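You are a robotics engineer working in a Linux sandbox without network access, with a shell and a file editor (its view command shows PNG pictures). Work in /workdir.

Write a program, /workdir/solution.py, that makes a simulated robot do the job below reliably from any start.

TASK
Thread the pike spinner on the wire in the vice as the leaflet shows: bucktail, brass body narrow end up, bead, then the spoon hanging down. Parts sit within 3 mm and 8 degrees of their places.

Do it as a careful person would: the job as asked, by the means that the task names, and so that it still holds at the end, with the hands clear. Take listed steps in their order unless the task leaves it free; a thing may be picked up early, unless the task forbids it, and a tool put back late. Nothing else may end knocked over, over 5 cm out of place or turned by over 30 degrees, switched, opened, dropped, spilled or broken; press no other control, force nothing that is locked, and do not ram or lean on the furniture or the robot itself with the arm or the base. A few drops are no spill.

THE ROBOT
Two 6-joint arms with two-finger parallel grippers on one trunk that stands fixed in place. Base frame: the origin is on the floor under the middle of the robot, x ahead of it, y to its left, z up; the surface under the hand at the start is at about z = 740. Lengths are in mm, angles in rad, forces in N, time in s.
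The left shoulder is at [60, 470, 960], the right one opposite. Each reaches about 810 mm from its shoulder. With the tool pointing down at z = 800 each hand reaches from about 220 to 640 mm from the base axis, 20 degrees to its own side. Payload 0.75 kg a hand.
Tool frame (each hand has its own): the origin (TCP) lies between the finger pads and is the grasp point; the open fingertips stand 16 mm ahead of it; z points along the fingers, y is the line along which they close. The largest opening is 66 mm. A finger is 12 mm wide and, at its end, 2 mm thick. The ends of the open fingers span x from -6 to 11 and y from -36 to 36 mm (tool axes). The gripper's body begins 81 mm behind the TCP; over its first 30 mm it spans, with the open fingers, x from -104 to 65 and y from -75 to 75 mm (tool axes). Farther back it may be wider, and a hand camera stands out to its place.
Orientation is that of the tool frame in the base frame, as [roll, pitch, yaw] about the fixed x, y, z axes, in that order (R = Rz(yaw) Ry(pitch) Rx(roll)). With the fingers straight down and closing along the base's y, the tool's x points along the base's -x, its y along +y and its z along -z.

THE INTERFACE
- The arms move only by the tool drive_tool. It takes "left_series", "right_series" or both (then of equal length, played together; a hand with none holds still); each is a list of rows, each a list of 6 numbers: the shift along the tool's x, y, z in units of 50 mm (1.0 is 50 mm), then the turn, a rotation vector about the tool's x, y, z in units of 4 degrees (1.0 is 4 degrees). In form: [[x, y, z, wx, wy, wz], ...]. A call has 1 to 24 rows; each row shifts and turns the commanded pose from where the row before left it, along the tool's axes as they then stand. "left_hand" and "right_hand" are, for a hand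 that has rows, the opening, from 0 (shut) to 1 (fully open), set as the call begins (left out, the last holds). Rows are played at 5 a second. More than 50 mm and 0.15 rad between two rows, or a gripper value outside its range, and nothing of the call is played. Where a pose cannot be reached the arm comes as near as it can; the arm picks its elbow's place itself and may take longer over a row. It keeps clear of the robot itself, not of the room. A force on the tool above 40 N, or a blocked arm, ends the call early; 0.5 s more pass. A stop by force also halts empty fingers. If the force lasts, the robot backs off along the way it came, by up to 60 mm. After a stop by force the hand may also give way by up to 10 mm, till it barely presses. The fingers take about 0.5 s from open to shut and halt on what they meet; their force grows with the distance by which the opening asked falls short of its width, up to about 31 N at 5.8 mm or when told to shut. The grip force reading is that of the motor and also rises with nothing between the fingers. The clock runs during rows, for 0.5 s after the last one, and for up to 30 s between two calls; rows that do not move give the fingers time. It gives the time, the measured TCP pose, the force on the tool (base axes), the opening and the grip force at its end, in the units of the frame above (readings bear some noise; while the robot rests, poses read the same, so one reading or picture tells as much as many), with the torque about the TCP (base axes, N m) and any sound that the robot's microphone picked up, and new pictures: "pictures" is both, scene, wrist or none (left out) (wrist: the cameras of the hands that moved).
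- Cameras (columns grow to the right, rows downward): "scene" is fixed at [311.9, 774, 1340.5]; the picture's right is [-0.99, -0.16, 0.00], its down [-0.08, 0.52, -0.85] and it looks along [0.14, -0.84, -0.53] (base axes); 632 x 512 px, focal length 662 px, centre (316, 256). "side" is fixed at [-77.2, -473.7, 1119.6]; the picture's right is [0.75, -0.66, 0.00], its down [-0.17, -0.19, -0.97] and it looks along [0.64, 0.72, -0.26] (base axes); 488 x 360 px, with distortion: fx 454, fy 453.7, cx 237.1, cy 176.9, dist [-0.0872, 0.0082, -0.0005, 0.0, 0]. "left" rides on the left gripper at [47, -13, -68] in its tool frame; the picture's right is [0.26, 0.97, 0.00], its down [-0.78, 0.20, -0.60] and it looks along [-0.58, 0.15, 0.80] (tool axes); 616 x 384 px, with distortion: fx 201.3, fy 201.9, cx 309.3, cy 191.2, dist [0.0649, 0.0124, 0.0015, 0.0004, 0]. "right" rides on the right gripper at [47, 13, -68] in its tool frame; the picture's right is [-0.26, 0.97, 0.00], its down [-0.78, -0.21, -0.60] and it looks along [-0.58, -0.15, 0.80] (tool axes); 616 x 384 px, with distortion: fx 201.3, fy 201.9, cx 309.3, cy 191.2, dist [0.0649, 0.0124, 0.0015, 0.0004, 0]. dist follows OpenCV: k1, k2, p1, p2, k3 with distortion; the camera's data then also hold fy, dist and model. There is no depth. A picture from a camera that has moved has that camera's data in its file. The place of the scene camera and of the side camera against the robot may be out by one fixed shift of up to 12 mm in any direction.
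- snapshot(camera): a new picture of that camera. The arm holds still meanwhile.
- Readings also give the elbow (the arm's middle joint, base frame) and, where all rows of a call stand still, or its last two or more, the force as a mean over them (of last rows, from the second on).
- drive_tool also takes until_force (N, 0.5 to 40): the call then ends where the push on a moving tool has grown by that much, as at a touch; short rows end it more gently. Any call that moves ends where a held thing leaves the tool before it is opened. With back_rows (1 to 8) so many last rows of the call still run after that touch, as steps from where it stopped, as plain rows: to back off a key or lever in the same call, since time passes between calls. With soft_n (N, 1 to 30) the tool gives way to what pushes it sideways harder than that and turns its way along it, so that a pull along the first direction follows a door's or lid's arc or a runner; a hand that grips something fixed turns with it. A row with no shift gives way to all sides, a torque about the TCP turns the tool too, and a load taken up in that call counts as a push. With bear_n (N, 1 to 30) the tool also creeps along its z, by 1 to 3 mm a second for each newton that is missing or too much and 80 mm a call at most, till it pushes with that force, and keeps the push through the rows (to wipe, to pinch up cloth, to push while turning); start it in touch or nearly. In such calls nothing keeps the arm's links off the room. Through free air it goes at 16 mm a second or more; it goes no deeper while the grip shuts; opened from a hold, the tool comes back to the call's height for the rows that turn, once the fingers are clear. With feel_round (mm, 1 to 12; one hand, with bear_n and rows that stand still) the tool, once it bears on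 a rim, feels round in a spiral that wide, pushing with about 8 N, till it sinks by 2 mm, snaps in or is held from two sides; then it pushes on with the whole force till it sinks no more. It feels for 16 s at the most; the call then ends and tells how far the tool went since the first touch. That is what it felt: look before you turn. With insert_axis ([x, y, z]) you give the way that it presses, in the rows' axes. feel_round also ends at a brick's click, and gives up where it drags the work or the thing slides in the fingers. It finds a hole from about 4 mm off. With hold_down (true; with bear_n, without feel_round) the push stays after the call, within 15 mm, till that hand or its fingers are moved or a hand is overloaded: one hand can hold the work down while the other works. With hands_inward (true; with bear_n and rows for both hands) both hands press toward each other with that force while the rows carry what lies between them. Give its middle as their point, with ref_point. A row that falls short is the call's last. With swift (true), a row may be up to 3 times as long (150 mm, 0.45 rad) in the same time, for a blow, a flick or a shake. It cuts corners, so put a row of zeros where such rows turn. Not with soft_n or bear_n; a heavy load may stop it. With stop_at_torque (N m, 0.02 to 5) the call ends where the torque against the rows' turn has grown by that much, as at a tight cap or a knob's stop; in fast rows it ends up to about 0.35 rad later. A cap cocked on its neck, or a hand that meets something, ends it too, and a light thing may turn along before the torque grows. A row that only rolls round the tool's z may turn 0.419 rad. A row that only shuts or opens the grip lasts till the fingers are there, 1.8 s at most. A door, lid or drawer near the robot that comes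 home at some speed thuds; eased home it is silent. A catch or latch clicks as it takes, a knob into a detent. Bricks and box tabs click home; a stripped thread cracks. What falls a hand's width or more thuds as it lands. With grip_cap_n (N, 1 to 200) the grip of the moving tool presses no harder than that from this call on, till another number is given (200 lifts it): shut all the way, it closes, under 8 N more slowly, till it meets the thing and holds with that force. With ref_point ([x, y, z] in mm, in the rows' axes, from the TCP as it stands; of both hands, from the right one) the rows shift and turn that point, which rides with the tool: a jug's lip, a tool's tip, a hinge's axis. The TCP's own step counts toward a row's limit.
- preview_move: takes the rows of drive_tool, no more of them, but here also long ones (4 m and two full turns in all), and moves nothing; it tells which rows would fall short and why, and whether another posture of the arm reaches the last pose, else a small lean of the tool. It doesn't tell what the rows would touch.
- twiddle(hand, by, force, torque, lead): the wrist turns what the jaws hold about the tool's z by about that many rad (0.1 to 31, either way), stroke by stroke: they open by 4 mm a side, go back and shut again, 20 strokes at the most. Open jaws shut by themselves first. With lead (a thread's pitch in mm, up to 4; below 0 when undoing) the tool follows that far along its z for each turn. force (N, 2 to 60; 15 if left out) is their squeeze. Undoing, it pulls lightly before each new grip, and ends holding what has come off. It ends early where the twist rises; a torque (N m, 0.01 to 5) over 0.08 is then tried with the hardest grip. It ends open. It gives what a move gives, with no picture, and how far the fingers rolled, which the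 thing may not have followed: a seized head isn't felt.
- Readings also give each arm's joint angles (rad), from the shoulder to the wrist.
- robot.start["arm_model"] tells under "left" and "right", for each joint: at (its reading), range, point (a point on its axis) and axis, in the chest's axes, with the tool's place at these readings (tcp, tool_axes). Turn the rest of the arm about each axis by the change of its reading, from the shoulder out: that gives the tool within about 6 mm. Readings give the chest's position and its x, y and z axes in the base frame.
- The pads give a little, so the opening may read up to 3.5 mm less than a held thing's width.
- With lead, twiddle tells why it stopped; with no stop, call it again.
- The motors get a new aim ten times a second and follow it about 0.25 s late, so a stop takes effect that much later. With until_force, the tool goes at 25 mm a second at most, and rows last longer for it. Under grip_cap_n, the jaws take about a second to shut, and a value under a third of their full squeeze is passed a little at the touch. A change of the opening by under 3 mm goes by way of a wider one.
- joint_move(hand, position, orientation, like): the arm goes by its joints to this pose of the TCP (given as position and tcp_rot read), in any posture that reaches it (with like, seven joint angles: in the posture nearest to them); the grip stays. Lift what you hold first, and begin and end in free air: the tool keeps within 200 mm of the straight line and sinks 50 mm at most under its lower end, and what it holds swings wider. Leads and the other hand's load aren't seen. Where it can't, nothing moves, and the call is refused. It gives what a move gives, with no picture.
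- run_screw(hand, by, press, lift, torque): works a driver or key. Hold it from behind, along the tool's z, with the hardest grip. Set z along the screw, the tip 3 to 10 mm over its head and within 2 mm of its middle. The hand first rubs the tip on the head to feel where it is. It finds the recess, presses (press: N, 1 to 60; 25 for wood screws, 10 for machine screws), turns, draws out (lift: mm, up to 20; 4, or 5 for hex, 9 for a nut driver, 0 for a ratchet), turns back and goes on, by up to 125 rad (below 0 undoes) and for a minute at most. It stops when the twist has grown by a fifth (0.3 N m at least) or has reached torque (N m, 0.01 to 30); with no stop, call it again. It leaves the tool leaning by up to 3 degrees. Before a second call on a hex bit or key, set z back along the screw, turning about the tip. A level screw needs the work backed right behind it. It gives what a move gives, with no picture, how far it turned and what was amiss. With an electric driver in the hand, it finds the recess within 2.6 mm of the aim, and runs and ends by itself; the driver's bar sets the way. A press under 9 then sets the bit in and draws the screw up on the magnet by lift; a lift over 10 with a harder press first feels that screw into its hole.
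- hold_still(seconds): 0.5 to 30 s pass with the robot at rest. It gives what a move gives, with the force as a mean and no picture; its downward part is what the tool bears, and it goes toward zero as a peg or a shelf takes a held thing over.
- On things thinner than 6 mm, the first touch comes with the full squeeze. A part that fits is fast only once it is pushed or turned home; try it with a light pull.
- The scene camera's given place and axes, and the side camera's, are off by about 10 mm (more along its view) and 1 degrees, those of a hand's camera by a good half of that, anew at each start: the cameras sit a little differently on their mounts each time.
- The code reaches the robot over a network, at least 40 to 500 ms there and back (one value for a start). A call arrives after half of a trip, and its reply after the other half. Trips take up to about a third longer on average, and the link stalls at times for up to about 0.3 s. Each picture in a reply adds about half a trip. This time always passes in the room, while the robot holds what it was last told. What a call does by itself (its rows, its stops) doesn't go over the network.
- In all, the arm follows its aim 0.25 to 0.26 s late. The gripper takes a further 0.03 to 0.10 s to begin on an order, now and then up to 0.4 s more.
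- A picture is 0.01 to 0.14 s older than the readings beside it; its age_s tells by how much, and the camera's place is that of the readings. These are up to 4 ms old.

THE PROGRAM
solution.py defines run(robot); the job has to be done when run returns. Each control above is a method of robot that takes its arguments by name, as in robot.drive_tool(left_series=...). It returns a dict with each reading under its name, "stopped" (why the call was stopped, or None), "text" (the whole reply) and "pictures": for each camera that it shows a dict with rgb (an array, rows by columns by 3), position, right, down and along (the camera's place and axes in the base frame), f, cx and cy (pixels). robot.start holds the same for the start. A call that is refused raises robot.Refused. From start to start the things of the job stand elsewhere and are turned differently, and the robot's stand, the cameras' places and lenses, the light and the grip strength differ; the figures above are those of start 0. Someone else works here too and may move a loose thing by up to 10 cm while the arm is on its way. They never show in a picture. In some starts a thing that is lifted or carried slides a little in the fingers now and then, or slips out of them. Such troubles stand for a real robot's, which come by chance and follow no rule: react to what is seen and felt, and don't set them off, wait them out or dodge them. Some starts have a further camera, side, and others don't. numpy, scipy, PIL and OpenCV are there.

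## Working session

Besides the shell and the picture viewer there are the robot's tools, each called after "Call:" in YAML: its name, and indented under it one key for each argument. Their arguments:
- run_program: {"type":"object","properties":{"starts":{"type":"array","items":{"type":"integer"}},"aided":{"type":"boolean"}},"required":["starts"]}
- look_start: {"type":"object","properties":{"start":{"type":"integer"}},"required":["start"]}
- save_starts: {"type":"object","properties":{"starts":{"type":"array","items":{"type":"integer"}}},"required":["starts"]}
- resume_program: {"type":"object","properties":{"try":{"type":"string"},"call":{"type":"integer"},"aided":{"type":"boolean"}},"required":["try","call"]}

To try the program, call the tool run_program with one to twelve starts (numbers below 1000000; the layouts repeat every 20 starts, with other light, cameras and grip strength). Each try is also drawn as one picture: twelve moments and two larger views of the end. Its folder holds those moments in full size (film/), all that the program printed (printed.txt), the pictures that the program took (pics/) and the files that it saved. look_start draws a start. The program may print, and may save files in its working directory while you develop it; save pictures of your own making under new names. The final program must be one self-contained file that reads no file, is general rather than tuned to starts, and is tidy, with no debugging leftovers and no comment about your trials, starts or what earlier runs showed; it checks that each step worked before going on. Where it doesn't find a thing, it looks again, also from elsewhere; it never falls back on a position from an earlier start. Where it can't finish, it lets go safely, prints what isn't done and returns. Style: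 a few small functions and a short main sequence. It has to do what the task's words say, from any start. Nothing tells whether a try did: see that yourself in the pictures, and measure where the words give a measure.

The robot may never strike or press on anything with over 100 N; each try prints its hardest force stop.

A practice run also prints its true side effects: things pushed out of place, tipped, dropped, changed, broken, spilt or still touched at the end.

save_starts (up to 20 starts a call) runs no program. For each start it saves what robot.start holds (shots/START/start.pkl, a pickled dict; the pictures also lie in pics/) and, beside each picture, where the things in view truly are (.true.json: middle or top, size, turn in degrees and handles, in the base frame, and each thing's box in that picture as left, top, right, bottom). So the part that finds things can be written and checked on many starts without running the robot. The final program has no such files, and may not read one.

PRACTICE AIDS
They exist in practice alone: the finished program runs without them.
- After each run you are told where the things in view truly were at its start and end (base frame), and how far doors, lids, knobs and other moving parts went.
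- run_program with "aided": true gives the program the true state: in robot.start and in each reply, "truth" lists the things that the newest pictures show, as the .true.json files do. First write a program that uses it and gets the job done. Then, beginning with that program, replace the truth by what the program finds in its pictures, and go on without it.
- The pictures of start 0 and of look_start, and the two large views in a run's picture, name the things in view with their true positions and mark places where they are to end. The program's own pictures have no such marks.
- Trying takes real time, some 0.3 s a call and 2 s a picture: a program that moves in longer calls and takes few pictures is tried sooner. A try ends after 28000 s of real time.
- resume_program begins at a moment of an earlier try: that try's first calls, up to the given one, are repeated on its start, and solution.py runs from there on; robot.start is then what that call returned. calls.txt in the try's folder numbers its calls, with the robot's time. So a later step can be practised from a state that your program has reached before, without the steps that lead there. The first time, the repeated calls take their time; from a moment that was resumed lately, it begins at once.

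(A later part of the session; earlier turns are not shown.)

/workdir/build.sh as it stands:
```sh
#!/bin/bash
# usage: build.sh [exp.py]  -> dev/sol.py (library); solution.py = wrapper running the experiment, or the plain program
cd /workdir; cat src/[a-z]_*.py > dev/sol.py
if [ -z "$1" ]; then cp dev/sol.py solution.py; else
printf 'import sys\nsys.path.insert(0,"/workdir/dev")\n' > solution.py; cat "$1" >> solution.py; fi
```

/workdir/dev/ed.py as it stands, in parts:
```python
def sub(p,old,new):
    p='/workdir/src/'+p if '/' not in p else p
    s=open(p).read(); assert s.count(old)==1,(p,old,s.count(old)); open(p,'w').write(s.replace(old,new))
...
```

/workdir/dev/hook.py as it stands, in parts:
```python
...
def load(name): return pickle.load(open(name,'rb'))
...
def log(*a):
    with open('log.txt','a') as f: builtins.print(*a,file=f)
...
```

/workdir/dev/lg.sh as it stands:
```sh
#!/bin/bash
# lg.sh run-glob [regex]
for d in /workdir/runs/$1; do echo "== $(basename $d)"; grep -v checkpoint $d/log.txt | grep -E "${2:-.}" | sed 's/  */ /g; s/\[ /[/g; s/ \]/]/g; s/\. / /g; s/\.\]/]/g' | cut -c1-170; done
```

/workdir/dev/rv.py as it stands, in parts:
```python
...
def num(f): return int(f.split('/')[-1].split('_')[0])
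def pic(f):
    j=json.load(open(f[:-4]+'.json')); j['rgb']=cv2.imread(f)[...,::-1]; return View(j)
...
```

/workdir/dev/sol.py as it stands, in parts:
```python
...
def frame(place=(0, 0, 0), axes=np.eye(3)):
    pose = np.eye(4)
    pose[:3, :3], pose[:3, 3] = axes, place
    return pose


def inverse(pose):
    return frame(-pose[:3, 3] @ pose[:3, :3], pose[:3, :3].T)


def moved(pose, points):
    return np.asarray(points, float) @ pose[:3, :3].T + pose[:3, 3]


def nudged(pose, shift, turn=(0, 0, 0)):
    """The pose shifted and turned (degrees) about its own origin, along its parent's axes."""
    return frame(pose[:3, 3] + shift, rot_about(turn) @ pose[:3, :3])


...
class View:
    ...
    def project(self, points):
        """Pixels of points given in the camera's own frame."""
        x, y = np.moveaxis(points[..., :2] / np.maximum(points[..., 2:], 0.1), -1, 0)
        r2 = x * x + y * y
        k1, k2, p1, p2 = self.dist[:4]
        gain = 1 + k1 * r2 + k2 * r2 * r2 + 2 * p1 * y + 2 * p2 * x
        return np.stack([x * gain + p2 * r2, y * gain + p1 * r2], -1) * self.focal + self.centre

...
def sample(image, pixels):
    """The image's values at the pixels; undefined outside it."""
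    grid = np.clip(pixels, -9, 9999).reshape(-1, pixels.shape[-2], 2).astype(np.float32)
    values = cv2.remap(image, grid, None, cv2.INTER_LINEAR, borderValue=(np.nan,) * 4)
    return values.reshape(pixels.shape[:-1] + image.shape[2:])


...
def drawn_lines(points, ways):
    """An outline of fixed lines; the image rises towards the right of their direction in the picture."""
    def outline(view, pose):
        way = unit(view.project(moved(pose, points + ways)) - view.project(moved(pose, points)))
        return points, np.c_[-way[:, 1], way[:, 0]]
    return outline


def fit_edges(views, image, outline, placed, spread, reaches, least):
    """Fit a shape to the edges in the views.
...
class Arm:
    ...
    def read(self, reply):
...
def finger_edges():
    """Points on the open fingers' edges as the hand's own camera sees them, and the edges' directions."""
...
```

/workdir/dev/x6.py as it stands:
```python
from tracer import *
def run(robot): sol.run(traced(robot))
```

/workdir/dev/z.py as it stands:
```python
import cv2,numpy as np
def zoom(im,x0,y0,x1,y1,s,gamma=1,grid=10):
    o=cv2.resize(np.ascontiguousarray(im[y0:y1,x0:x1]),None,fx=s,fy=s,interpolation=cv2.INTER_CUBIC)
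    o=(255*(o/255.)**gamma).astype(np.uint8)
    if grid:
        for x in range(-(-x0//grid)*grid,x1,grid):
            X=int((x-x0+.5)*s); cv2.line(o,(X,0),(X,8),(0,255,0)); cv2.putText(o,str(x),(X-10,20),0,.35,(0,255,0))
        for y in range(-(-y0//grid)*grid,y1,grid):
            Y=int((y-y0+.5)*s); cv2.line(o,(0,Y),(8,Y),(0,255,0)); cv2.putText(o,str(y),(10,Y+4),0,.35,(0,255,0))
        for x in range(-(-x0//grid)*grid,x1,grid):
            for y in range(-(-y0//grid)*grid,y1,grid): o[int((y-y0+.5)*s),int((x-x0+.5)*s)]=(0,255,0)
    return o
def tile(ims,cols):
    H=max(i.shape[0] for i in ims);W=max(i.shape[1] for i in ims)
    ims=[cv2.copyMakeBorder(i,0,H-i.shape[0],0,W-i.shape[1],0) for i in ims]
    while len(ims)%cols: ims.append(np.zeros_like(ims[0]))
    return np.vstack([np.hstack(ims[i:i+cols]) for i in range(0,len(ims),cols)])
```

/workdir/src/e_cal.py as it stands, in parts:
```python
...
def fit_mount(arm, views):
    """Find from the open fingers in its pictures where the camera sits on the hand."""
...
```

View /workdir/v/a.png

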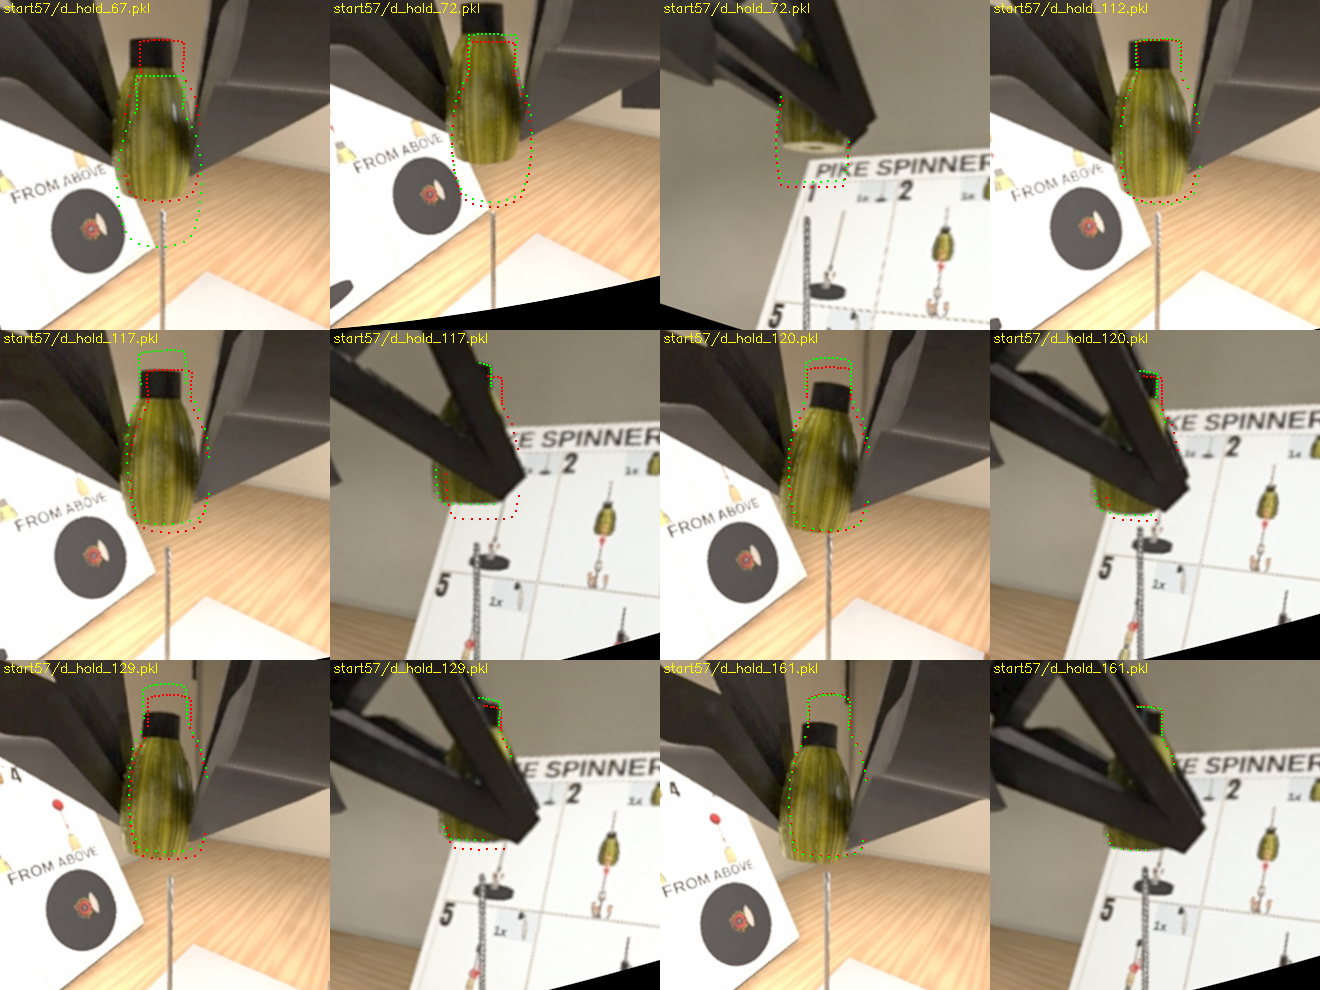

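```bash
cd /workdir/dev && cat hook.py; cat rv.py; grep -l fit_mount *.py
```

```text
import sol,pickle,time,numpy as np
from sol import *
np.set_printoptions(precision=2, suppress=True, linewidth=170)
class Rec:
    """records truth and counts calls"""
    def __init__(s,robot): s.robot=robot; s.Refused=robot.Refused; s.start=robot.start; s.truth={}; s.n=0; s.last=robot.start; s.note(robot.start)
    def note(s,r):
        for t in r.get('truth') or []: s.truth[t['name'].split()[-1]]=t
        if 'time' in r: s.last=r
        if r.get('stopped'): log(s.n,'STOP',r['stopped'])
    def __getattr__(s,k):
        f=getattr(s.robot,k)
        def g(**a):
            try: r=f(**a)
            except s.Refused as e: log('REFUSED',k,e); raise
            s.n+=1; s.note(r); return r
        return g
def slim(v):
    v=copy(v); v.__dict__={k:x for k,x in v.__dict__.items() if k in('rgb','focal','centre','dist','pose','joints','tool','width','hands')}; v.rgb=v.rgb.astype(np.float16); return v
def fat(v): v.rgb=v.rgb.astype(np.float32); return v
def armstate(a): return {k:v for k,v in a.__dict__.items() if k!='robot'}
def mkarm(d,robot=None):
    a=Arm.__new__(Arm); a.__dict__.update(d); a.robot=robot; return a
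def save(name,o): pickle.dump(o,open(name,'wb'))
def load(name): return pickle.load(open(name,'rb'))
import builtins
def log(*a):
    with open('log.txt','a') as f: builtins.print(*a,file=f)
def rel(robot,k):
    return np.array(robot.truth[k]['centre'])-np.array(robot.start_vice)*[1,1,0]
import glob,cv2
from z import tile
def data(s):
    d=load(glob.glob(f'/workdir/runs/01[01]_start{s}/cal.pkl')[0])
    for v in d['views']+sum(d['close'].values(),[]): fat(v)
    from truth import truth
    d['t0']=truth(s)
    for k in('t0','truth'):
        for t in d[k].values(): t['p']=np.array(t['centre'])-np.array(d['vice'])*[1,1,0]
    return d
class Crop:
    """virtual upright camera centred on T"""
    def __init__(s,v,T,mm=.2,size=(300,300),gamma=.8):
        s.v,s.T,s.mm,s.size=v,np.array(T,float),mm,size
        s.c=v.pose[:3,3]; s.z=unit(s.T-s.c); s.x=unit(np.cross(s.z,UP)); s.y=np.cross(s.z,s.x); s.d=np.linalg.norm(s.T-s.c)
        a,b=np.meshgrid((np.arange(size[0])-size[0]/2)*mm,(np.arange(size[1])-size[1]/2)*mm)
        g=v.pixels(s.T+a[...,None]*s.x+b[...,None]*s.y).astype(np.float32)
        s.im=(255*np.clip(cv2.remap(np.ascontiguousarray(v.rgb[...,::-1]),g,None,cv2.INTER_CUBIC)/255,0,1)**gamma).astype(np.uint8)
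    def uv(s,P):
        X=np.atleast_2d(P)-s.c; return np.c_[X@s.x,X@s.y]/(X@s.z)[:,None]*s.d/s.mm+np.array(s.size)/2
    def dots(s,P,col=(0,255,0),r=0):
        for u in s.uv(P):
            if r: cv2.circle(s.im,(int(round(u[0])),int(round(u[1]))),r,col,-1)
            else: cv2.rectangle(s.im,(int(u[0]),int(u[1])),(int(u[0])+1,int(u[1])+1),col,-1)
        return s
    def text(s,t): cv2.putText(s.im,str(t),(3,12),0,.42,(0,255,255)); return s
    def ticks(s,st=5):
        H,W=s.im.shape[:2]
        for k in np.arange(-100,101,st):
            x=int(W/2+k/s.mm); y=int(H/2+k/s.mm); L=12 if k==0 else 5
            cv2.line(s.im,(x,H),(x,H-L),(0,255,0)); cv2.line(s.im,(0,y),(L,y),(0,255,0))
        return s
def show(cs,cols,name='a'): cv2.imwrite(f'/workdir/v/{name}.png',tile([c.im if hasattr(c,'im') else c for c in cs],cols))
def closeviews(d,k):
    for v in d['close'][k]:
        v.mount=inverse(v.tool)@v.pose; v.fingers=finger_frames(inverse(v.mount),66)
    return d['close'][k]
def draw(name,v,pose,mm=.25,size=(260,240),at=None):
    P,n=silhouette(name)(v,inverse(v.pose)@pose)
    return Crop(v,moved(pose,[6,0,-18] if name=='spoon' else [0,0,0]) if at is None else at,mm,size).dots(moved(pose,P))
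def angles(T): return np.array([bearing(T[:3,2]),np.degrees(np.arccos(np.clip(T[2,2],-1,1))),np.degrees(np.arctan2(T[2,1],-T[2,0]))]).round()
def dataroom(d):
    arms=[mkarm(a) for a in d['arms']]; room=Room.__new__(Room); room.arms=arms; room.loose={}; room.balks=[]; room.leaflet=d['leaflet']
    for a in arms: a.held=None
    for v in d['views']: v.fingers=[]
    for v in d['views'][:-1]:
        a=min(arms,key=lambda a:np.abs(a.tool(v.joints)@a.mount-v.pose).max()); v.fingers=finger_frames(inverse(a.mount),66)
    return room

def lean(v):
    v.__dict__={k:x for k,x in v.__dict__.items() if k not in('tone','warmth','light')}; return v
def checkpoint(robot,room,name,**more):
    rs=[a.robot for a in room.arms]
    for a in room.arms: a.robot=None
    room.robot=None
    save(f'ck_{name}.pkl',dict(room=room,n=robot.n,time=robot.last['time'],vice=robot.start_vice,**more))
    for a,r in zip(room.arms,rs): a.robot=room.robot=r
    log('checkpoint',name,robot.n,robot.last['time'])
def restore(robot,path):
    d=load(path); robot=Rec(robot); robot.n=d['n']; robot.start_vice=d['vice']
    for a in d['room'].arms: a.robot=d['room'].robot=robot; a.read(robot.start)
    return robot,d['room'],d

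def find_checkpoint(robot,pattern):
    def off(f):
        d=load(f); return sum(np.abs(a.joints-np.delete(robot.start[a.side+'_joint angles'],2)).sum() for a in d['room'].arms)+abs(d['time']-robot.start['time'])/100
    f=min(glob.glob(f'/workdir/runs/{pattern}/ck_*.pkl'),key=off); print(f,round(off(f),3)); return restore(robot,f)
from hook import *
import json
def num(f): return int(f.split('/')[-1].split('_')[0])
def pic(f):
    j=json.load(open(f[:-4]+'.json')); j['rgb']=cv2.imread(f)[...,::-1]; return View(j)
class Run:
    def __init__(s,run,ck=None):
        s.R=R=f'/workdir/runs/{run}/'; cks=sorted(glob.glob(R+'ck_*'),key=lambda f:int(f.split('_')[-1][:-4]))
        s.room=load(R+f'ck_{ck}.pkl' if ck else cks[-1])['room']; s.given={}; s.files=sorted(glob.glob(R+'pics/*.png'),key=num)
        f=sorted(glob.glob(R+'d_seat_*'),key=lambda f:int(f.split('_')[-1][:-4]))[0]; call=int(f.split('_')[-1][:-4])
        for v in load(f)[1]:
            fat(v); best=min((f for f in s.files if 'scene' not in f and call-30<num(f)<call+90),key=lambda f:np.abs(pic(f).rgb-v.rgb).mean())
            side=best.split('_')[-1][:-4]; arm=s.room.arms[side=='right']; s.given[side]=inverse(arm.chain(v.joints)[2])@pic(best).pose
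    def view(s,f,width=66):
        v=pic(f); side=f.split('_')[-1][:-4]
        if side=='scene': v.pose=s.room.scene; return v
        arm=s.room.arms[side=='right']; q=min(arm.unchain(v.pose@inverse(s.given[side])),key=lambda q:abs(q[3])); v.joints=q
        v.pose=arm.tool(q)@arm.mount; v.fingers=finger_frames(inverse(arm.mount),width); return v
    def surveys(s):
        F=[k for k,f in enumerate(s.files) if 'scene' in f and k>12]
        return [[s.view(f) for f in s.files[k-10:k+1]] for k in F[:4]]
plain_v1.py
sol.py
```

```bash
cd /workdir/dev && cat > t50.py <<'E'
from rv import *
import sys
run=sys.argv[1]
R=f'/workdir/runs/{run}/'
room=load(sorted(glob.glob(R+'ck_*'),key=lambda f:int(f.split('_')[-1][:-4]))[0])['room']
out=[]
for arm in room.arms:
    fs=[f for f in sorted(glob.glob(R+f'pics/*_{arm.side}.png'),key=num) if num(f)>0][:5]
    V=[pic(f) for f in fs]
    print(arm.side,arm.mount[:3,3],np.degrees(Rotation.from_matrix(arm.mount[:3,:3]).as_euler('xyz')),'flange',arm.flange[:3,3],arm.width)
    light=np.median([v.light for v in V],axis=0)
    im=cv2.resize((255*(light/255)**.5).astype(np.uint8),None,fx=3,fy=3,interpolation=cv2.INTER_CUBIC); im=cv2.cvtColor(im,8)
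    P,_=finger_edges()
    for p in V[0].project(moved(inverse(arm.mount),P)): cv2.circle(im,(int(3*p[0]+1),int(3*p[1]+1)),1,(0,255,0),-1)
    out.append(im[400:1000,300:1600])
cv2.imwrite('/workdir/v/a.png',np.vstack(out))
E
rm -f ../v/a.png; python3 t50.py 043_start57
```

```text
left [ 47.11  -9.45 -64.92] [-36.65  -0.02  76.19] flange [ 0.3  -1.2  -0.82] 65.9
right [ 48.15  12.83 -69.86] [-36.58  -0.18 105.09] flange [ 0.01  0.   -0.04] 65.9
```

View /workdir/v/a.png

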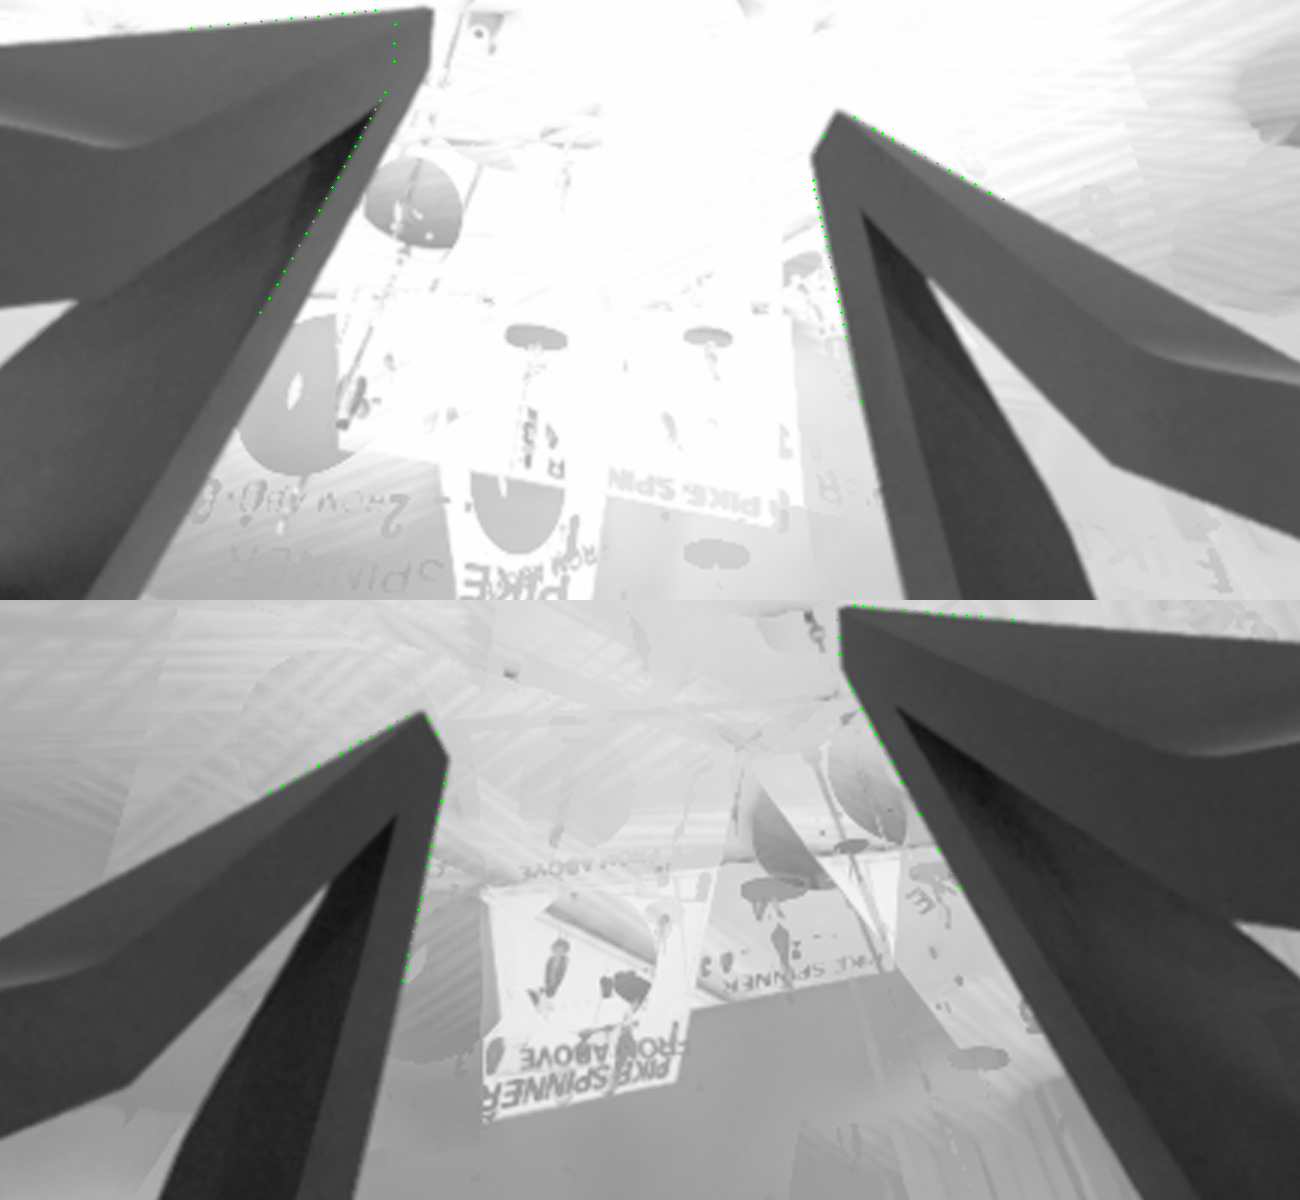

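```bash
cd /workdir/dev && cat > t51.py <<'E'
from rv import *
import sys
def nominal(side):
    sign=1 if side=='right' else -1
    axes = [[-0.256 * sign, 0.9666, 0], [-0.777, -0.2055 * sign, -0.5955], [-0.576, -0.1525 * sign, 0.803]]
    return frame([47.5, 12.8 * sign, -68.2], Rotation.from_matrix(np.transpose(axes)).as_matrix())
def fit(mount,views,mode):
    view = copy(views[0])
    view.light = np.median([each.light for each in views], axis=0)
    outline = drawn_lines(*finger_edges())
    points, normals = outline(view, inverse(mount))
    shifts = np.array(list(product(np.arange(-16, 17, 1.6), repeat=3)))
    pixels = view.project(moved(inverse(mount), points - shifts[:, None]))
    if mode==0: dim = np.minimum(view.light, 70)
    else: dim=np.log(view.light+20)
    sc=np.nansum(sample(dim, pixels + 3 * normals) - sample(dim, pixels - 3 * normals), 1)
    rough = nudged(mount, shifts[sc.argmax()])
    x, share = fit_edges([view], "light", outline, lambda x, _: inverse(nudged(rough, x[:3], x[3:])), np.array([3, 3, 3, 0.3, 0.3, 0.3]), (5, 3, 2), 5)
    m=nudged(rough, x[:3], x[3:]); px=view.project(moved(inverse(m),points))
    return m[:3,3]-mount[:3,3],share[0],np.median(sample(view.light,px-3*normals)),np.median(sample(view.light,px+3*normals))
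seen={}
for R in sorted(glob.glob('/workdir/runs/0[2-4]*_start*')):
    if os.path.exists(R+'/pics/012_left.png') or os.path.exists(R+'/pics/011_left.png') or os.path.exists(R+'/pics/010_left.png'): seen[int(R.split('start')[-1])]=R
for s,R in sorted(seen.items()):
  for side in('left','right'):
    fs=[f for f in sorted(glob.glob(R+f'/pics/*_{side}.png'),key=num) if 0<num(f)<56][:5]
    if len(fs)<4: continue
    V=[pic(f) for f in fs]
    a,b=fit(nominal(side),V,0),fit(nominal(side),V,1)
    print(s,side[0],a[0].round(1),round(a[1],2),'|',round(np.linalg.norm(b[0]-a[0]),1),round(b[1],2),int(b[2]),int(b[3]))
E
sed -i 's/^import sys/import sys,os/' t51.py; python3 t51.py > t51.txt; wc -l t51.txt; awk '{print}' t51.txt | tr -s ' ' | paste - - | head -70
```

```text
98 t51.txt
0 l [10.1 -3.6 -8.5] 1.0 | 0.0 1.0 25 175	0 r [5.1 6.1 2.6] 1.0 | 0.0 1.0 26 178
13 l [-1.3 -1.9 14. ] 1.0 | 0.0 1.0 19 147	13 r [ 1.6 -2.2 -0.7] 1.0 | 0.0 1.0 19 157
16 l [-5.5 7.8 6.8] 1.0 | 0.0 1.0 23 191	16 r [ 3.9 -2.6 4.5] 1.0 | 0.0 1.0 26 202
18 l [-5.1 0.2 -0.5] 1.0 | 0.0 1.0 23 168	18 r [-4.1 3.7 -3.3] 1.0 | 0.0 1.0 21 159
19 l [ 2. 3.4 -1.4] 1.0 | 0.0 1.0 23 152	19 r [ 1.4 2.5 -3.1] 0.97 | 0.0 0.97 26 166
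21 l [-4.8 0.5 4. ] 1.0 | 0.0 1.0 22 133	21 r [ 8. 6.3 -7.6] 1.0 | 0.0 1.0 22 139
22 l [ 2.2 -2.2 -9.6] 0.96 | 0.0 0.96 26 163	22 r [-0.9 -5.9 0.7] 1.0 | 0.0 1.0 21 178
23 l [ 0.9 -0.4 -8.5] 1.0 | 0.1 1.0 31 180	23 r [-0.4 -0.1 -5.1] 0.99 | 0.0 0.99 21 161
24 l [-7.6 2.8 9.3] 1.0 | 0.0 1.0 21 172	24 r [ 5.2 -2.6 -1.6] 0.99 | 0.0 0.99 45 254
25 l [1. 3.7 6.8] 1.0 | 0.0 1.0 18 143	25 r [ 2.3 1. -4.7] 1.0 | 0.0 1.0 20 141
26 l [-1.5 0.5 2.9] 1.0 | 0.0 1.0 22 128	26 r [-11.6 -4.4 8.6] 1.0 | 0.0 1.0 12 109
27 l [-2. -0.5 0. ] 1.0 | 0.0 1.0 27 191	27 r [-1.6 1.8 -1.5] 0.99 | 0.0 0.99 29 193
28 l [-5.4 -3.1 7.5] 0.99 | 0.0 0.99 19 140	28 r [-2.2 -4.2 6.1] 1.0 | 0.0 1.0 22 168
29 l [ 5.8 -2.5 -2.1] 1.0 | 0.0 1.0 22 148	29 r [-3.8 7. -5.5] 0.96 | 0.0 0.96 23 145
30 l [ 1.6 2.8 -4.6] 1.0 | 0.0 1.0 20 159	30 r [-1.8 -3. 1.5] 1.0 | 0.0 1.0 21 173
31 l [-3.7 -4.4 -0.6] 0.99 | 0.0 0.99 35 185	31 r [-14.3 -6.2 9.3] 1.0 | 0.0 1.0 26 206
32 l [-5.6 -2.7 12.3] 1.0 | 0.0 1.0 24 190	32 r [-1.4 -5.3 5.1] 1.0 | 0.0 1.0 18 155
33 l [ 1.9 -4.1 -5.7] 1.0 | 0.0 1.0 25 170	33 r [-6.9 -0.8 12.2] 1.0 | 0.0 1.0 20 162
34 l [-0.4 -2.9 -3.9] 1.0 | 0.0 1.0 36 173	34 r [-3.5 -1.3 6.1] 1.0 | 0.0 1.0 25 182
35 l [-1.5 0.1 -0.9] 0.92 | 0.0 0.92 22 135	35 r [-3.9 2.5 2.4] 1.0 | 0.0 1.0 21 144
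36 l [-4.3 1.9 -6.1] 1.0 | 0.0 1.0 29 190	36 r [ 7.5 7.4 -3.9] 1.0 | 0.0 1.0 30 194
37 l [-3.1 2.9 1.2] 0.99 | 0.0 0.99 22 173	37 r [-10.5 -1.4 15.5] 0.72 | 0.0 0.72 25 143
38 l [-11.8 4.1 7.5] 1.0 | 0.0 1.0 14 141	38 r [ 3.6 -2.4 3. ] 1.0 | 0.0 1.0 20 159
39 l [ 9.5 -6.2 -7.9] 0.99 | 0.0 0.99 22 156	39 r [ 0.8 3. -6.8] 0.96 | 0.0 0.96 23 153
40 l [-5.3 1.3 9.5] 1.0 | 0.0 1.0 19 123	40 r [ 3.2 -2.1 -9.2] 0.99 | 0.0 0.99 22 147
41 l [-4.2 -0. 0.7] 1.0 | 0.0 1.0 30 207	41 r [-5.2 7.2 4.2] 1.0 | 0.0 1.0 31 204
42 l [0.8 7.6 6.5] 1.0 | 0.0 1.0 20 122	42 r [-0.1 -3.1 -1.5] 1.0 | 0.0 1.0 15 129
43 l [-3.9 -0.8 0.2] 1.0 | 0.0 1.0 28 159	43 r [-12.4 1.2 8.5] 1.0 | 0.0 1.0 21 138
44 l [-3.8 2.2 -0.9] 1.0 | 0.0 1.0 27 147	44 r [ 1.7 -2.5 -0.9] 0.97 | 0.0 0.97 19 135
45 l [ 7.3 -1.8 -3.1] 1.0 | 0.0 1.0 21 141	45 r [1.7 5.8 1.4] 1.0 | 0.0 1.0 14 120
46 l [-1.7 6.7 8.6] 1.0 | 0.0 1.0 19 154	46 r [ 0.1 -0.7 0.4] 0.99 | 0.0 0.99 26 188
47 l [ 1.7 1.5 -1.8] 1.0 | 0.0 1.0 21 173	47 r [ 6.2 1.8 -0.1] 1.0 | 0.0 1.0 23 180
48 l [-5. 0.7 -1. ] 1.0 | 0.0 1.0 16 140	48 r [-5.5 -7.1 15.2] 0.99 | 0.0 0.99 20 159
49 l [-8.8 -3.5 4.3] 1.0 | 0.0 1.0 29 187	49 r [ 4.1 -5. 7. ] 0.99 | 0.0 0.99 29 208
50 l [-5.3 -1.7 0.6] 1.0 | 0.0 1.0 18 126	50 r [ 0.4 -3.2 1.1] 1.0 | 0.0 1.0 19 137
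51 l [-6.3 -3.3 7.3] 1.0 | 0.0 1.0 21 156	51 r [ 5.7 -4.5 -2.2] 1.0 | 0.0 1.0 17 139
52 l [ 0.6 -1.9 -0.1] 1.0 | 0.0 1.0 22 145	52 r [ 1.5 -4.6 5.3] 1.0 | 0.0 1.0 16 145
53 l [-2.9 -0.9 3.8] 0.96 | 0.0 0.96 31 163	53 r [-6.5 -1.2 8.2] 1.0 | 0.0 1.0 27 164
54 l [ 8.4 -5. -5.2] 1.0 | 0.0 1.0 24 151	54 r [ 3.3 -5.6 -0.3] 1.0 | 0.0 1.0 20 160
55 l [7.3 0.9 6.1] 1.0 | 0.0 1.0 18 150	55 r [ 3.8 3.6 -4.1] 0.99 | 0.0 0.99 21 148
56 l [-5.4 11.6 1.7] 0.99 | 0.0 0.99 17 170	56 r [2. 1.6 5.9] 1.0 | 0.0 1.0 21 160
57 l [-0.4 3.3 3.3] 0.92 | 8.7 1.0 46 252	57 r [ 0.6 0. -1.7] 1.0 | 0.0 1.0 21 162
58 l [-2.3 6.9 -2.4] 1.0 | 0.0 1.0 33 202	58 r [ 0.1 -1.9 1. ] 0.99 | 0.0 0.99 27 193
59 l [0.2 2.3 0.7] 1.0 | 0.0 1.0 24 188	59 r [-1.7 -3.2 1.5] 1.0 | 0.0 1.0 28 190
63 l [-1.9 2.1 7.5] 1.0 | 0.0 1.0 19 138	63 r [-3. -3.1 9.9] 1.0 | 0.0 1.0 19 153
64 l [-0.3 -3.7 -4.3] 0.99 | 0.0 0.99 22 149	64 r [ 0.8 0.5 -4.7] 1.0 | 0.0 1.0 24 164
72 l [-0.6 0. 7.1] 1.0 | 0.0 1.0 24 181	72 r [-4.2 0.5 4.6] 1.0 | 0.0 1.0 21 159
75 l [ 5.3 -4.1 1.6] 1.0 | 0.0 1.0 29 200	75 r [-3.8 1.8 -1.7] 0.97 | 0.0 0.97 29 196
95 l [ 3.7 -2.4 -10. ] 0.96 | 0.0 0.97 30 176	95 r [-5.6 -7.1 9.6] 1.0 | 0.0 1.0 26 175
```

```bash
cd /workdir/dev && cat ed.py && python3 - <<'E'
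from ed import *
sub('e_cal','''    shifts = np.array(list(product(np.arange(-16, 17, 1.6), repeat=3)))
    pixels = view.project(moved(inverse(arm.mount), points - shifts[:, None]))
    dim = np.minimum(view.light, 70)
    rough = nudged(arm.mount, shifts[np.nansum(sample(dim, pixels + 3 * normals) - sample(dim, pixels - 3 * normals), 1).argmax()])
''','''    shifts = np.array(list(product(np.arange(-24, 25, 1.6), repeat=3)))
    pixels = view.project(moved(inverse(arm.mount), points - shifts[:, None]))
    rise = np.log(sample(view.light, pixels + 3 * normals) + 20) - np.log(sample(view.light, pixels - 3 * normals) + 20)
    rough = nudged(arm.mount, shifts[np.nansum(rise, 1).argmax()])
''')
E
cd /workdir && ./build.sh dev/x6.py && cd dev && cat > t52.py <<'E'
from rv import *
import os,types
from t51 import nominal
E
python3 - <<'E'
import re
s=open('/workdir/dev/t51.py').read()
s=s.replace("if mode==0: dim = np.minimum(view.light, 70)","if mode==0: dim=np.log(view.light+20)").replace("np.arange(-16, 17, 1.6)","np.arange(-16, 17, 1.6) if mode==0 else np.arange(-24,25,1.6)")
open('/workdir/dev/t52.py','w').write(s)
E
python3 t52.py | tr -s ' ' | awk -F'|' '{split($2,a," "); if (a[1]>0.1||a[2]<0.95) print}'; python3 t50.py $(basename $(ls -d ../runs/0[2-4]*_start37 | tail -1))
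```

```text
def sub(p,old,new):
    p='/workdir/src/'+p if '/' not in p else p
    s=open(p).read(); assert s.count(old)==1,(p,old,s.count(old)); open(p,'w').write(s.replace(old,new))
def between(p,a,b,new):
    p='/workdir/src/'+p; s=open(p).read(); i=s.index(a); j=s.index(b,i+1) if b else len(s); open(p,'w').write(s[:i]+new+s[j:])
35 l [-1.5 0.1 -0.9] 0.92 | 0.0 0.92 22 135
37 r [-10.5 -1.4 15.5] 0.72 | 5.2 0.99 16 132
left [ 44.41  -9.95 -66.96] [-36.93   0.28  74.9 ] flange [-0.3   0.06 -0.1 ] 65.8
right [ 37.02  11.45 -52.74] [-36.31   0.06 105.5 ] flange [-0.55 -1.28  0.47] 66.1Traceback (most recent call last):
  File "<stdin>", line 2, in <module>
  File "/workdir/dev/ed.py", line 3, in sub
    s=open(p).read(); assert s.count(old)==1,(p,old,s.count(old)); open(p,'w').write(s.replace(old,new))
      ~~~~^^^
FileNotFoundError: [Errno 2] No such file or directory: '/workdir/src/e_cal'
```

View /workdir/v/a.png

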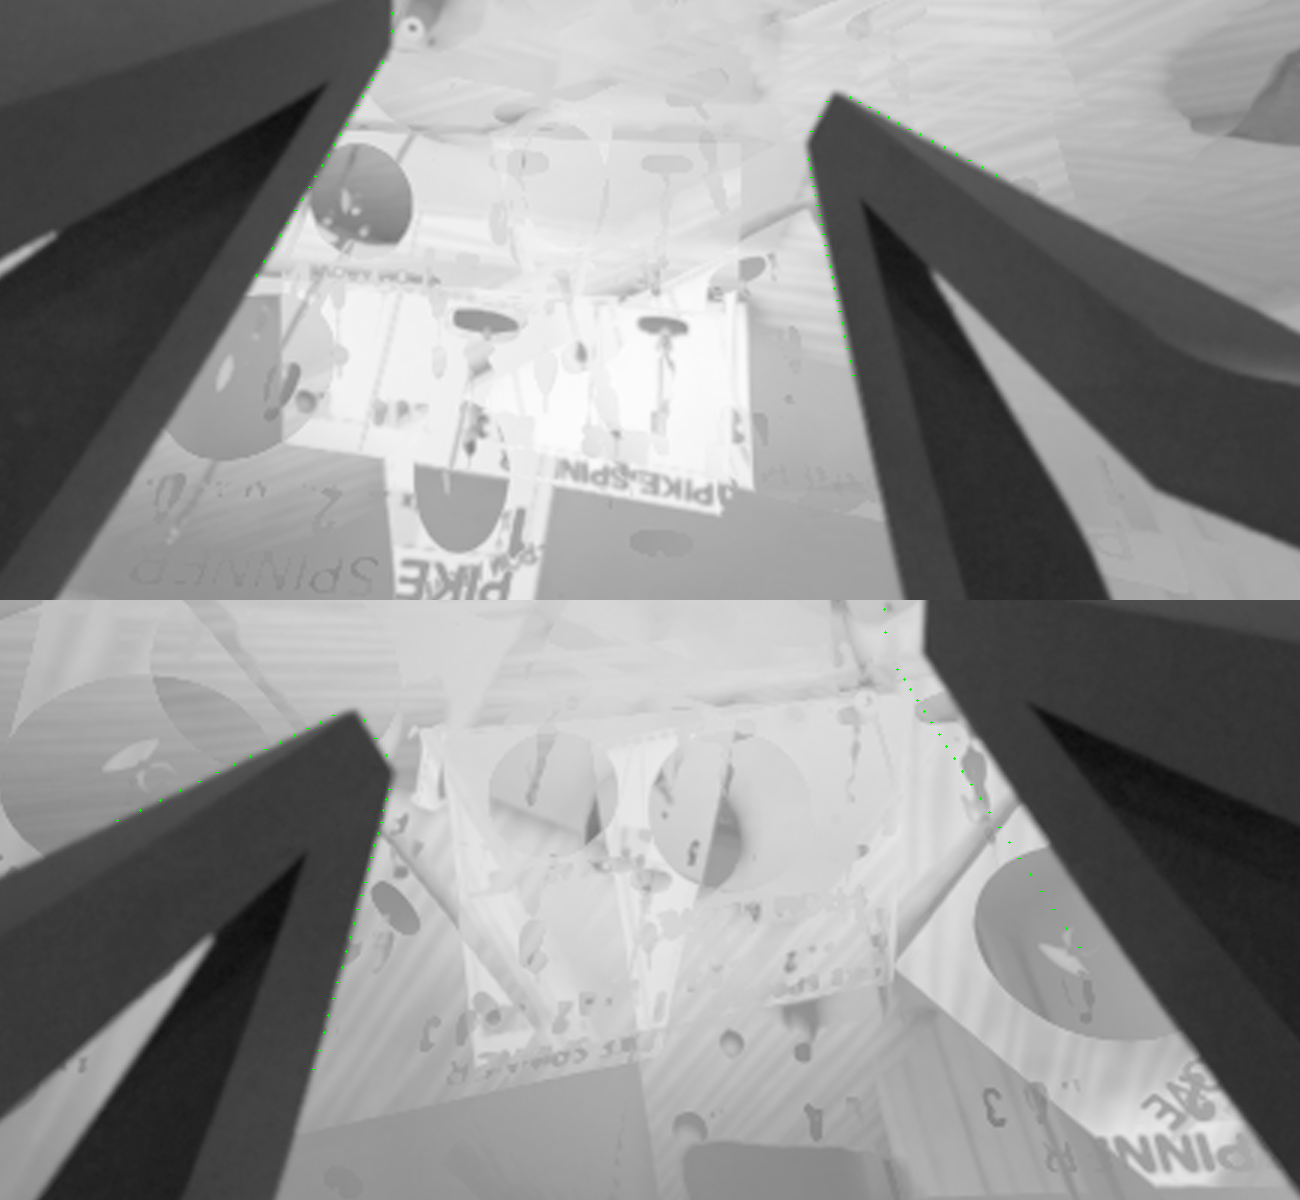

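```bash
cd /workdir/dev && python3 - <<'E'
from ed import *
sub('e_cal.py','''    shifts = np.array(list(product(np.arange(-16, 17, 1.6), repeat=3)))
    pixels = view.project(moved(inverse(arm.mount), points - shifts[:, None]))
    dim = np.minimum(view.light, 70)
    rough = nudged(arm.mount, shifts[np.nansum(sample(dim, pixels + 3 * normals) - sample(dim, pixels - 3 * normals), 1).argmax()])
''','''    shifts = 1.6 * np.array(list(product(range(-12, 13), range(-12, 13), range(-24, 25))))
    pixels = view.project(moved(inverse(arm.mount), points) - shifts[:, None])
    outside, inside = (np.log(sample(view.light, pixels + step * normals) + 20) for step in (3, -3))
    rough = arm.mount @ frame(shifts[np.nansum(outside - inside, 1).argmax()])
''')
E
cd /workdir && ./build.sh dev/x6.py && cd dev && cat > t52.py <<'E'
from rv import *
import os,types
exec(open('t51.py').read().split('def fit(')[0])
seen={}
for R in sorted(glob.glob('/workdir/runs/0[2-4]*_start*')):
    if any(os.path.exists(R+f'/pics/01{k}_left.png') for k in (0,1,2)): seen[int(R.split('start')[-1])]=R
fe=sol.fit_edges; sh=[]
def g(*a):
    o=fe(*a); sh.append(o[1][0]); return o
sol.fit_edges=g
A=[]
for s,R in sorted(seen.items()):
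  for side in('left','right'):
    fs=[f for f in sorted(glob.glob(R+f'/pics/*_{side}.png'),key=num) if 0<num(f)<56][:5]
    a=types.SimpleNamespace(side=side,mount=nominal(side)); t=time.time()
    fit_mount(a,[pic(f) for f in fs]); d=(inverse(nominal(side))@a.mount); A.append(np.r_[d[:3,3],np.degrees(Rotation.from_matrix(d[:3,:3]).as_rotvec())])
    if sh[-1]<.97: print(s,side,A[-1],sh[-1],time.time()-t)
A=np.array(A); print(A.mean(0),A.std(0),np.abs(A).max(0))
E
python3 t52.py
```

```text
22 left [-1.54  3.55 -9.32 -0.04  0.23 -0.65] 0.9605263157894737 0.39725184440612793
29 right [ 7.73  4.84 -3.3  -0.06 -0.19  0.01] 0.9605263157894737 0.34051084518432617
35 left [-0.25  1.73  0.2   0.05  0.27 -0.08] 0.9210526315789473 0.38863229751586914
39 right [ 2.73  2.85 -6.41 -0.12  0.1   0.29] 0.9605263157894737 0.4756314754486084
53 left [-1.64 -0.24  4.56 -0.03  0.35 -0.36] 0.9605263157894737 0.46160197257995605
[-0.26 -0.04  1.76 -0.08  0.03  0.02] [3.5  3.37 7.05 0.18 0.24 0.35] [ 9.88  9.12 23.24  0.5   0.66  1.17]
```

```bash
cd /workdir && dev/lg.sh '043_start95' . | tail -32; dev/lg.sh '043_start50' 'PRINT|STOP|pick|seat|match'; sed -n 178,190p runs/043_start95/calls.txt; dev/lg.sh '0[34]*' 'STOP|==' | grep -B1 STOP | grep -v '^--' | cut -c1-150
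```

```text
== 043_start95
42 survey bucktail [-42 95 769] body [-77 196 764] bead [-103 -20 757] spoon [41 101 759]
51 match bucktail 3 0.87 [-41.8 96.6 770.7] [-133 0 133] true [-43 96 771] y-88 t0
51 pick bucktail left -0.1 hold [-0.71 0 2.2] [-0.56 0 -0.83] heading -42
64 picked w 20.3 hold [-0.71 -0.31 1.83]
68 alone [-1.3 0.4 2.3] 0.96
73 sight tip [1.8 -0.1 942.2] mouth [-1.4 0.9 17.9] hold [-1.2 0.4 2.2] 0.9 true [-1 0 979] y-44 t1
76 sight tip [1.6 -0.2 942] mouth [0.2 0.1 9.8] hold [-1.3 0.4 2.3] 0.85 true [1 -1 971] y-44 t0
82 sight tip [1.7 -0.2 942.5] mouth [-0.4 0.4 -16.2] hold [-1.3 0.4 2.3] 0.91 true [1 -1 945] y-44 t1
91 lowered [0.8 0.4 834.2] [1.2, -0.9, 1.3]
103 seat bucktail 2 0.7 [-0.2 0.1 831.9] [-63 0 59] yaw -4 true [1 0 832] y-44 t0 vice true [1 -1 846] y-90 t0
114 match body 3 0.84 [-73.5 196.5 763.9] [112 0 -112] true [-75 196 764] y17 t0
114 pick body left -0.3 hold [1.47 -0 6.68] [-0.56 0 -0.83] heading -42
128 picked w 14.0 hold [1.46 -0.59 6.79]
132 alone [1.2 0.1 6.4] 0.84
137 sight tip [2 -0.1 942.2] mouth [-1.9 1.7 17.2] hold [1.4 0.1 6] 0.84 true [-2 1 972] y51 t1
140 sight tip [1.9 -0.2 942] mouth [-0.6 0.3 10.4] hold [1.1 0.1 6.4] 0.9 true [1 0 965] y53 t2
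146 sight tip [1.9 0.2 942.7] mouth [-0.1 0.7 -16.9] hold [1.7 0 5.7] 0.89 true [1 0 938] y52 t1
152 lowered [-0.2 0.1 868.7] [0.8, -0.7, 1.8]
164 seat body 2 0.85 [-0.1 0.3 865.8] [-164 2 166] yaw 2 true [0 0 866] y52 t0 vice true [1 0 846] y-90 t0
173 match bead 3 1.0 [-100.8 -20.3 757] [70 0 -70] true [-103 -21 757] y115 t0
173 bore [-100.8 -20.3 757] [0 0 180]
173 pick bead right 0.1 hold [4.36 -0 12] [-0.64 0 -0.77] heading 49
185 picked w 14.6 hold [4.5 -0.57 11.96]
186 STOP stopped in row 16 (right hand): the held thing left the tool; the commanded pose is now the measured one
186 PRINT Trying again: the right hand stopped: stopped in row 16 (right hand): the held thing left the tool; the commanded pose is now the measured one.
197 seat bead 2 0.06 [-0.2 0.1 887.1] [149 0 -148] yaw 1 true [-1200 240 8] y-4 t97 vice true [1 0 846] y-90 t0
234 survey spoon [42 100 759]
269 survey spoon [42 100 759]
304 survey spoon [42 100 759]
339 survey spoon [42 100 759]
339 PRINT Not done: threading the bead, threading the spoon, turning the blade to the right; the bead is not to be found.
== 043_start50
51 match bucktail 3 0.78 [-98.6 -83.2 769.9] [123 0 -123] true [-97 -84 770] y1 t0
51 pick bucktail left -0.3 hold [-0.71 0 2.2] [-0.56 0 -0.83] heading -42
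66 picked w 20.3 hold [-0.39 0.42 2.78]
106 seat bucktail 2 0.85 [-0.1 1.3 831.9] [41 0 -43] yaw -2 true [0 1 832] y-8 t0 vice true [0 0 846] y-90 t0
117 match body 3 0.83 [148.1 108.2 747.9] [0 92 -4] true [148 109 747] y-99 t93
117 pick body left 0.4 hold [0.8 0 12.68] [-0.74 0 0.67] heading None
133 picked w 13.6 hold [1.16 1.28 13.49]
150 match body 3 0.98 [-70.4 115.3 757.4] [1 93 0] true [-70 115 757] y-99 t93
150 pick body left -0.7 hold [-0.87 -0 9.86] [-1 0 -0.03] heading -42
165 picked w 13.6 hold [-0.44 -0.04 9.69]
201 seat body 2 0.9 [0.1 0 866.1] [174 2 -175] yaw -1 true [0 -1 866] y-45 t0 vice true [0 0 846] y-90 t0
212 match bead 3 0.36 [28.5 227.9 746.9] [178 0 -178] true [-37 280 747] y64 t0
256 match bead 3 0.82 [-38.5 279.9 748.2] [-88 0 88] true [-37 280 747] y64 t0
256 pick bead left -0.3 hold [3.7 -0 10] [-0.56 0 -0.83] heading -42
271 picked w 14.6 hold [3.62 0.99 10.65]
308 seat bead 2 0.9 [-0 -0.2 887.1] [-15 1 15] yaw 1 true [0 -1 887] y-6 t0 vice true [0 0 846] y-90 t0
317 match spoon 3 0.92 [-62.1 -38.6 759.9] [10 107 13] true [-83 -41 758] y152 t107
317 pick spoon right 2.3 hold [4.68 0 10.44] [-0.93 0 0.37] heading 38
330 picked w 8.2 hold [5.14 -0.61 10.93]
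331 STOP stopped in row 24 (right hand): the held thing left the tool; the commanded pose is now the measured one
331 PRINT Trying again: the right hand stopped: stopped in row 24 (right hand): the held thing left the tool; the commanded pose is now the measured one.
342 seat spoon 2 0.27 [-0.3 0.1 901] [-7 7 -4] yaw -11 true [-151 -5 748] y67 t107 vice true [0 0 846] y-90 t0
388 match spoon 3 0.92 [-147 -26.1 749.8] [-75 107 12] true [-151 -5 748] y67 t107
388 pick spoon right -0.5 hold [4.49 0 9.9] [-1 0 0.07] heading 48
401 picked w 8.5 hold [4.26 0.86 9.92]
454 seat spoon 2 0.95 [-0.2 0 901] [12 8 -3] yaw 9 true [4 1 880] y8 t8 vice true [0 0 846] y-90 t0
493 seat spoon 2 0.85 [-0.3 0.4 901.1] [-90 7 -4] yaw -94 true [0 -4 880] y-94 t8 vice true [0 0 846] y-90 t0
520 seat spoon 2 0.91 [-0.2 0.2 901.2] [-86 7 -6] yaw -92 true [0 -4 880] y-91 t7 vice true [0 0 846] y-90 t0
520 PRINT The spinner is threaded.
178 396.5 s drive_tool
179 398.4 s drive_tool
180 399.7 s drive_tool
181 401.6 s drive_tool
182 403.6 s drive_tool
183 405.8 s drive_tool
184 407.6 s drive_tool
185 409.7 s drive_tool
186 414.3 s drive_tool
187 418.3 s drive_tool
188 419.5 s joint_move
189 425.6 s drive_tool
190 426.7 s joint_move
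== 035_start37
334 STOP stopped in row 1 (right hand): the held thing left the tool; the commanded pose is now the measured one
== 035_start39
130 STOP stopped in row 8 (left hand): the held thing left the tool; the commanded pose is now the measured one
== 035_start41
312 STOP stopped in row 1 (left hand): the held thing left the tool; the commanded pose is now the measured one
== 035_start42
347 STOP stopped in row 1 (right hand): the held thing left the tool; the commanded pose is now the measured one
== 039_start63
143 STOP stopped in row 1 (right hand): the held thing left the tool; the commanded pose is now the measured one
212 STOP stopped in row 1 (right hand): the held thing left the tool; the commanded pose is now the measured one
== 043_start50
331 STOP stopped in row 24 (right hand): the held thing left the tool; the commanded pose is now the measured one
== 043_start95
186 STOP stopped in row 16 (right hand): the held thing left the tool; the commanded pose is now the measured onegrep: /workdir/runs/030_start34/log.txt: No such file or directory
grep: /workdir/runs/031_start21/log.txt: No such file or directory
grep: /workdir/runs/031_start22/log.txt: No such file or directory
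grep: /workdir/runs/031_start23/log.txt: No such file or directory
grep: /workdir/runs/031_start24/log.txt: No such file or directory
grep: /workdir/runs/031_start25/log.txt: No such file or directory
grep: /workdir/runs/031_start26/log.txt: No such file or directory
grep: /workdir/runs/031_start27/log.txt: No such file or directory
grep: /workdir/runs/031_start28/log.txt: No such file or directory
grep: /workdir/runs/031_start29/log.txt: No such file or directory
grep: /workdir/runs/031_start30/log.txt: No such file or directory
grep: /workdir/runs/031_start31/log.txt: No such file or directory
grep: /workdir/runs/031_start32/log.txt: No such file or directory
```

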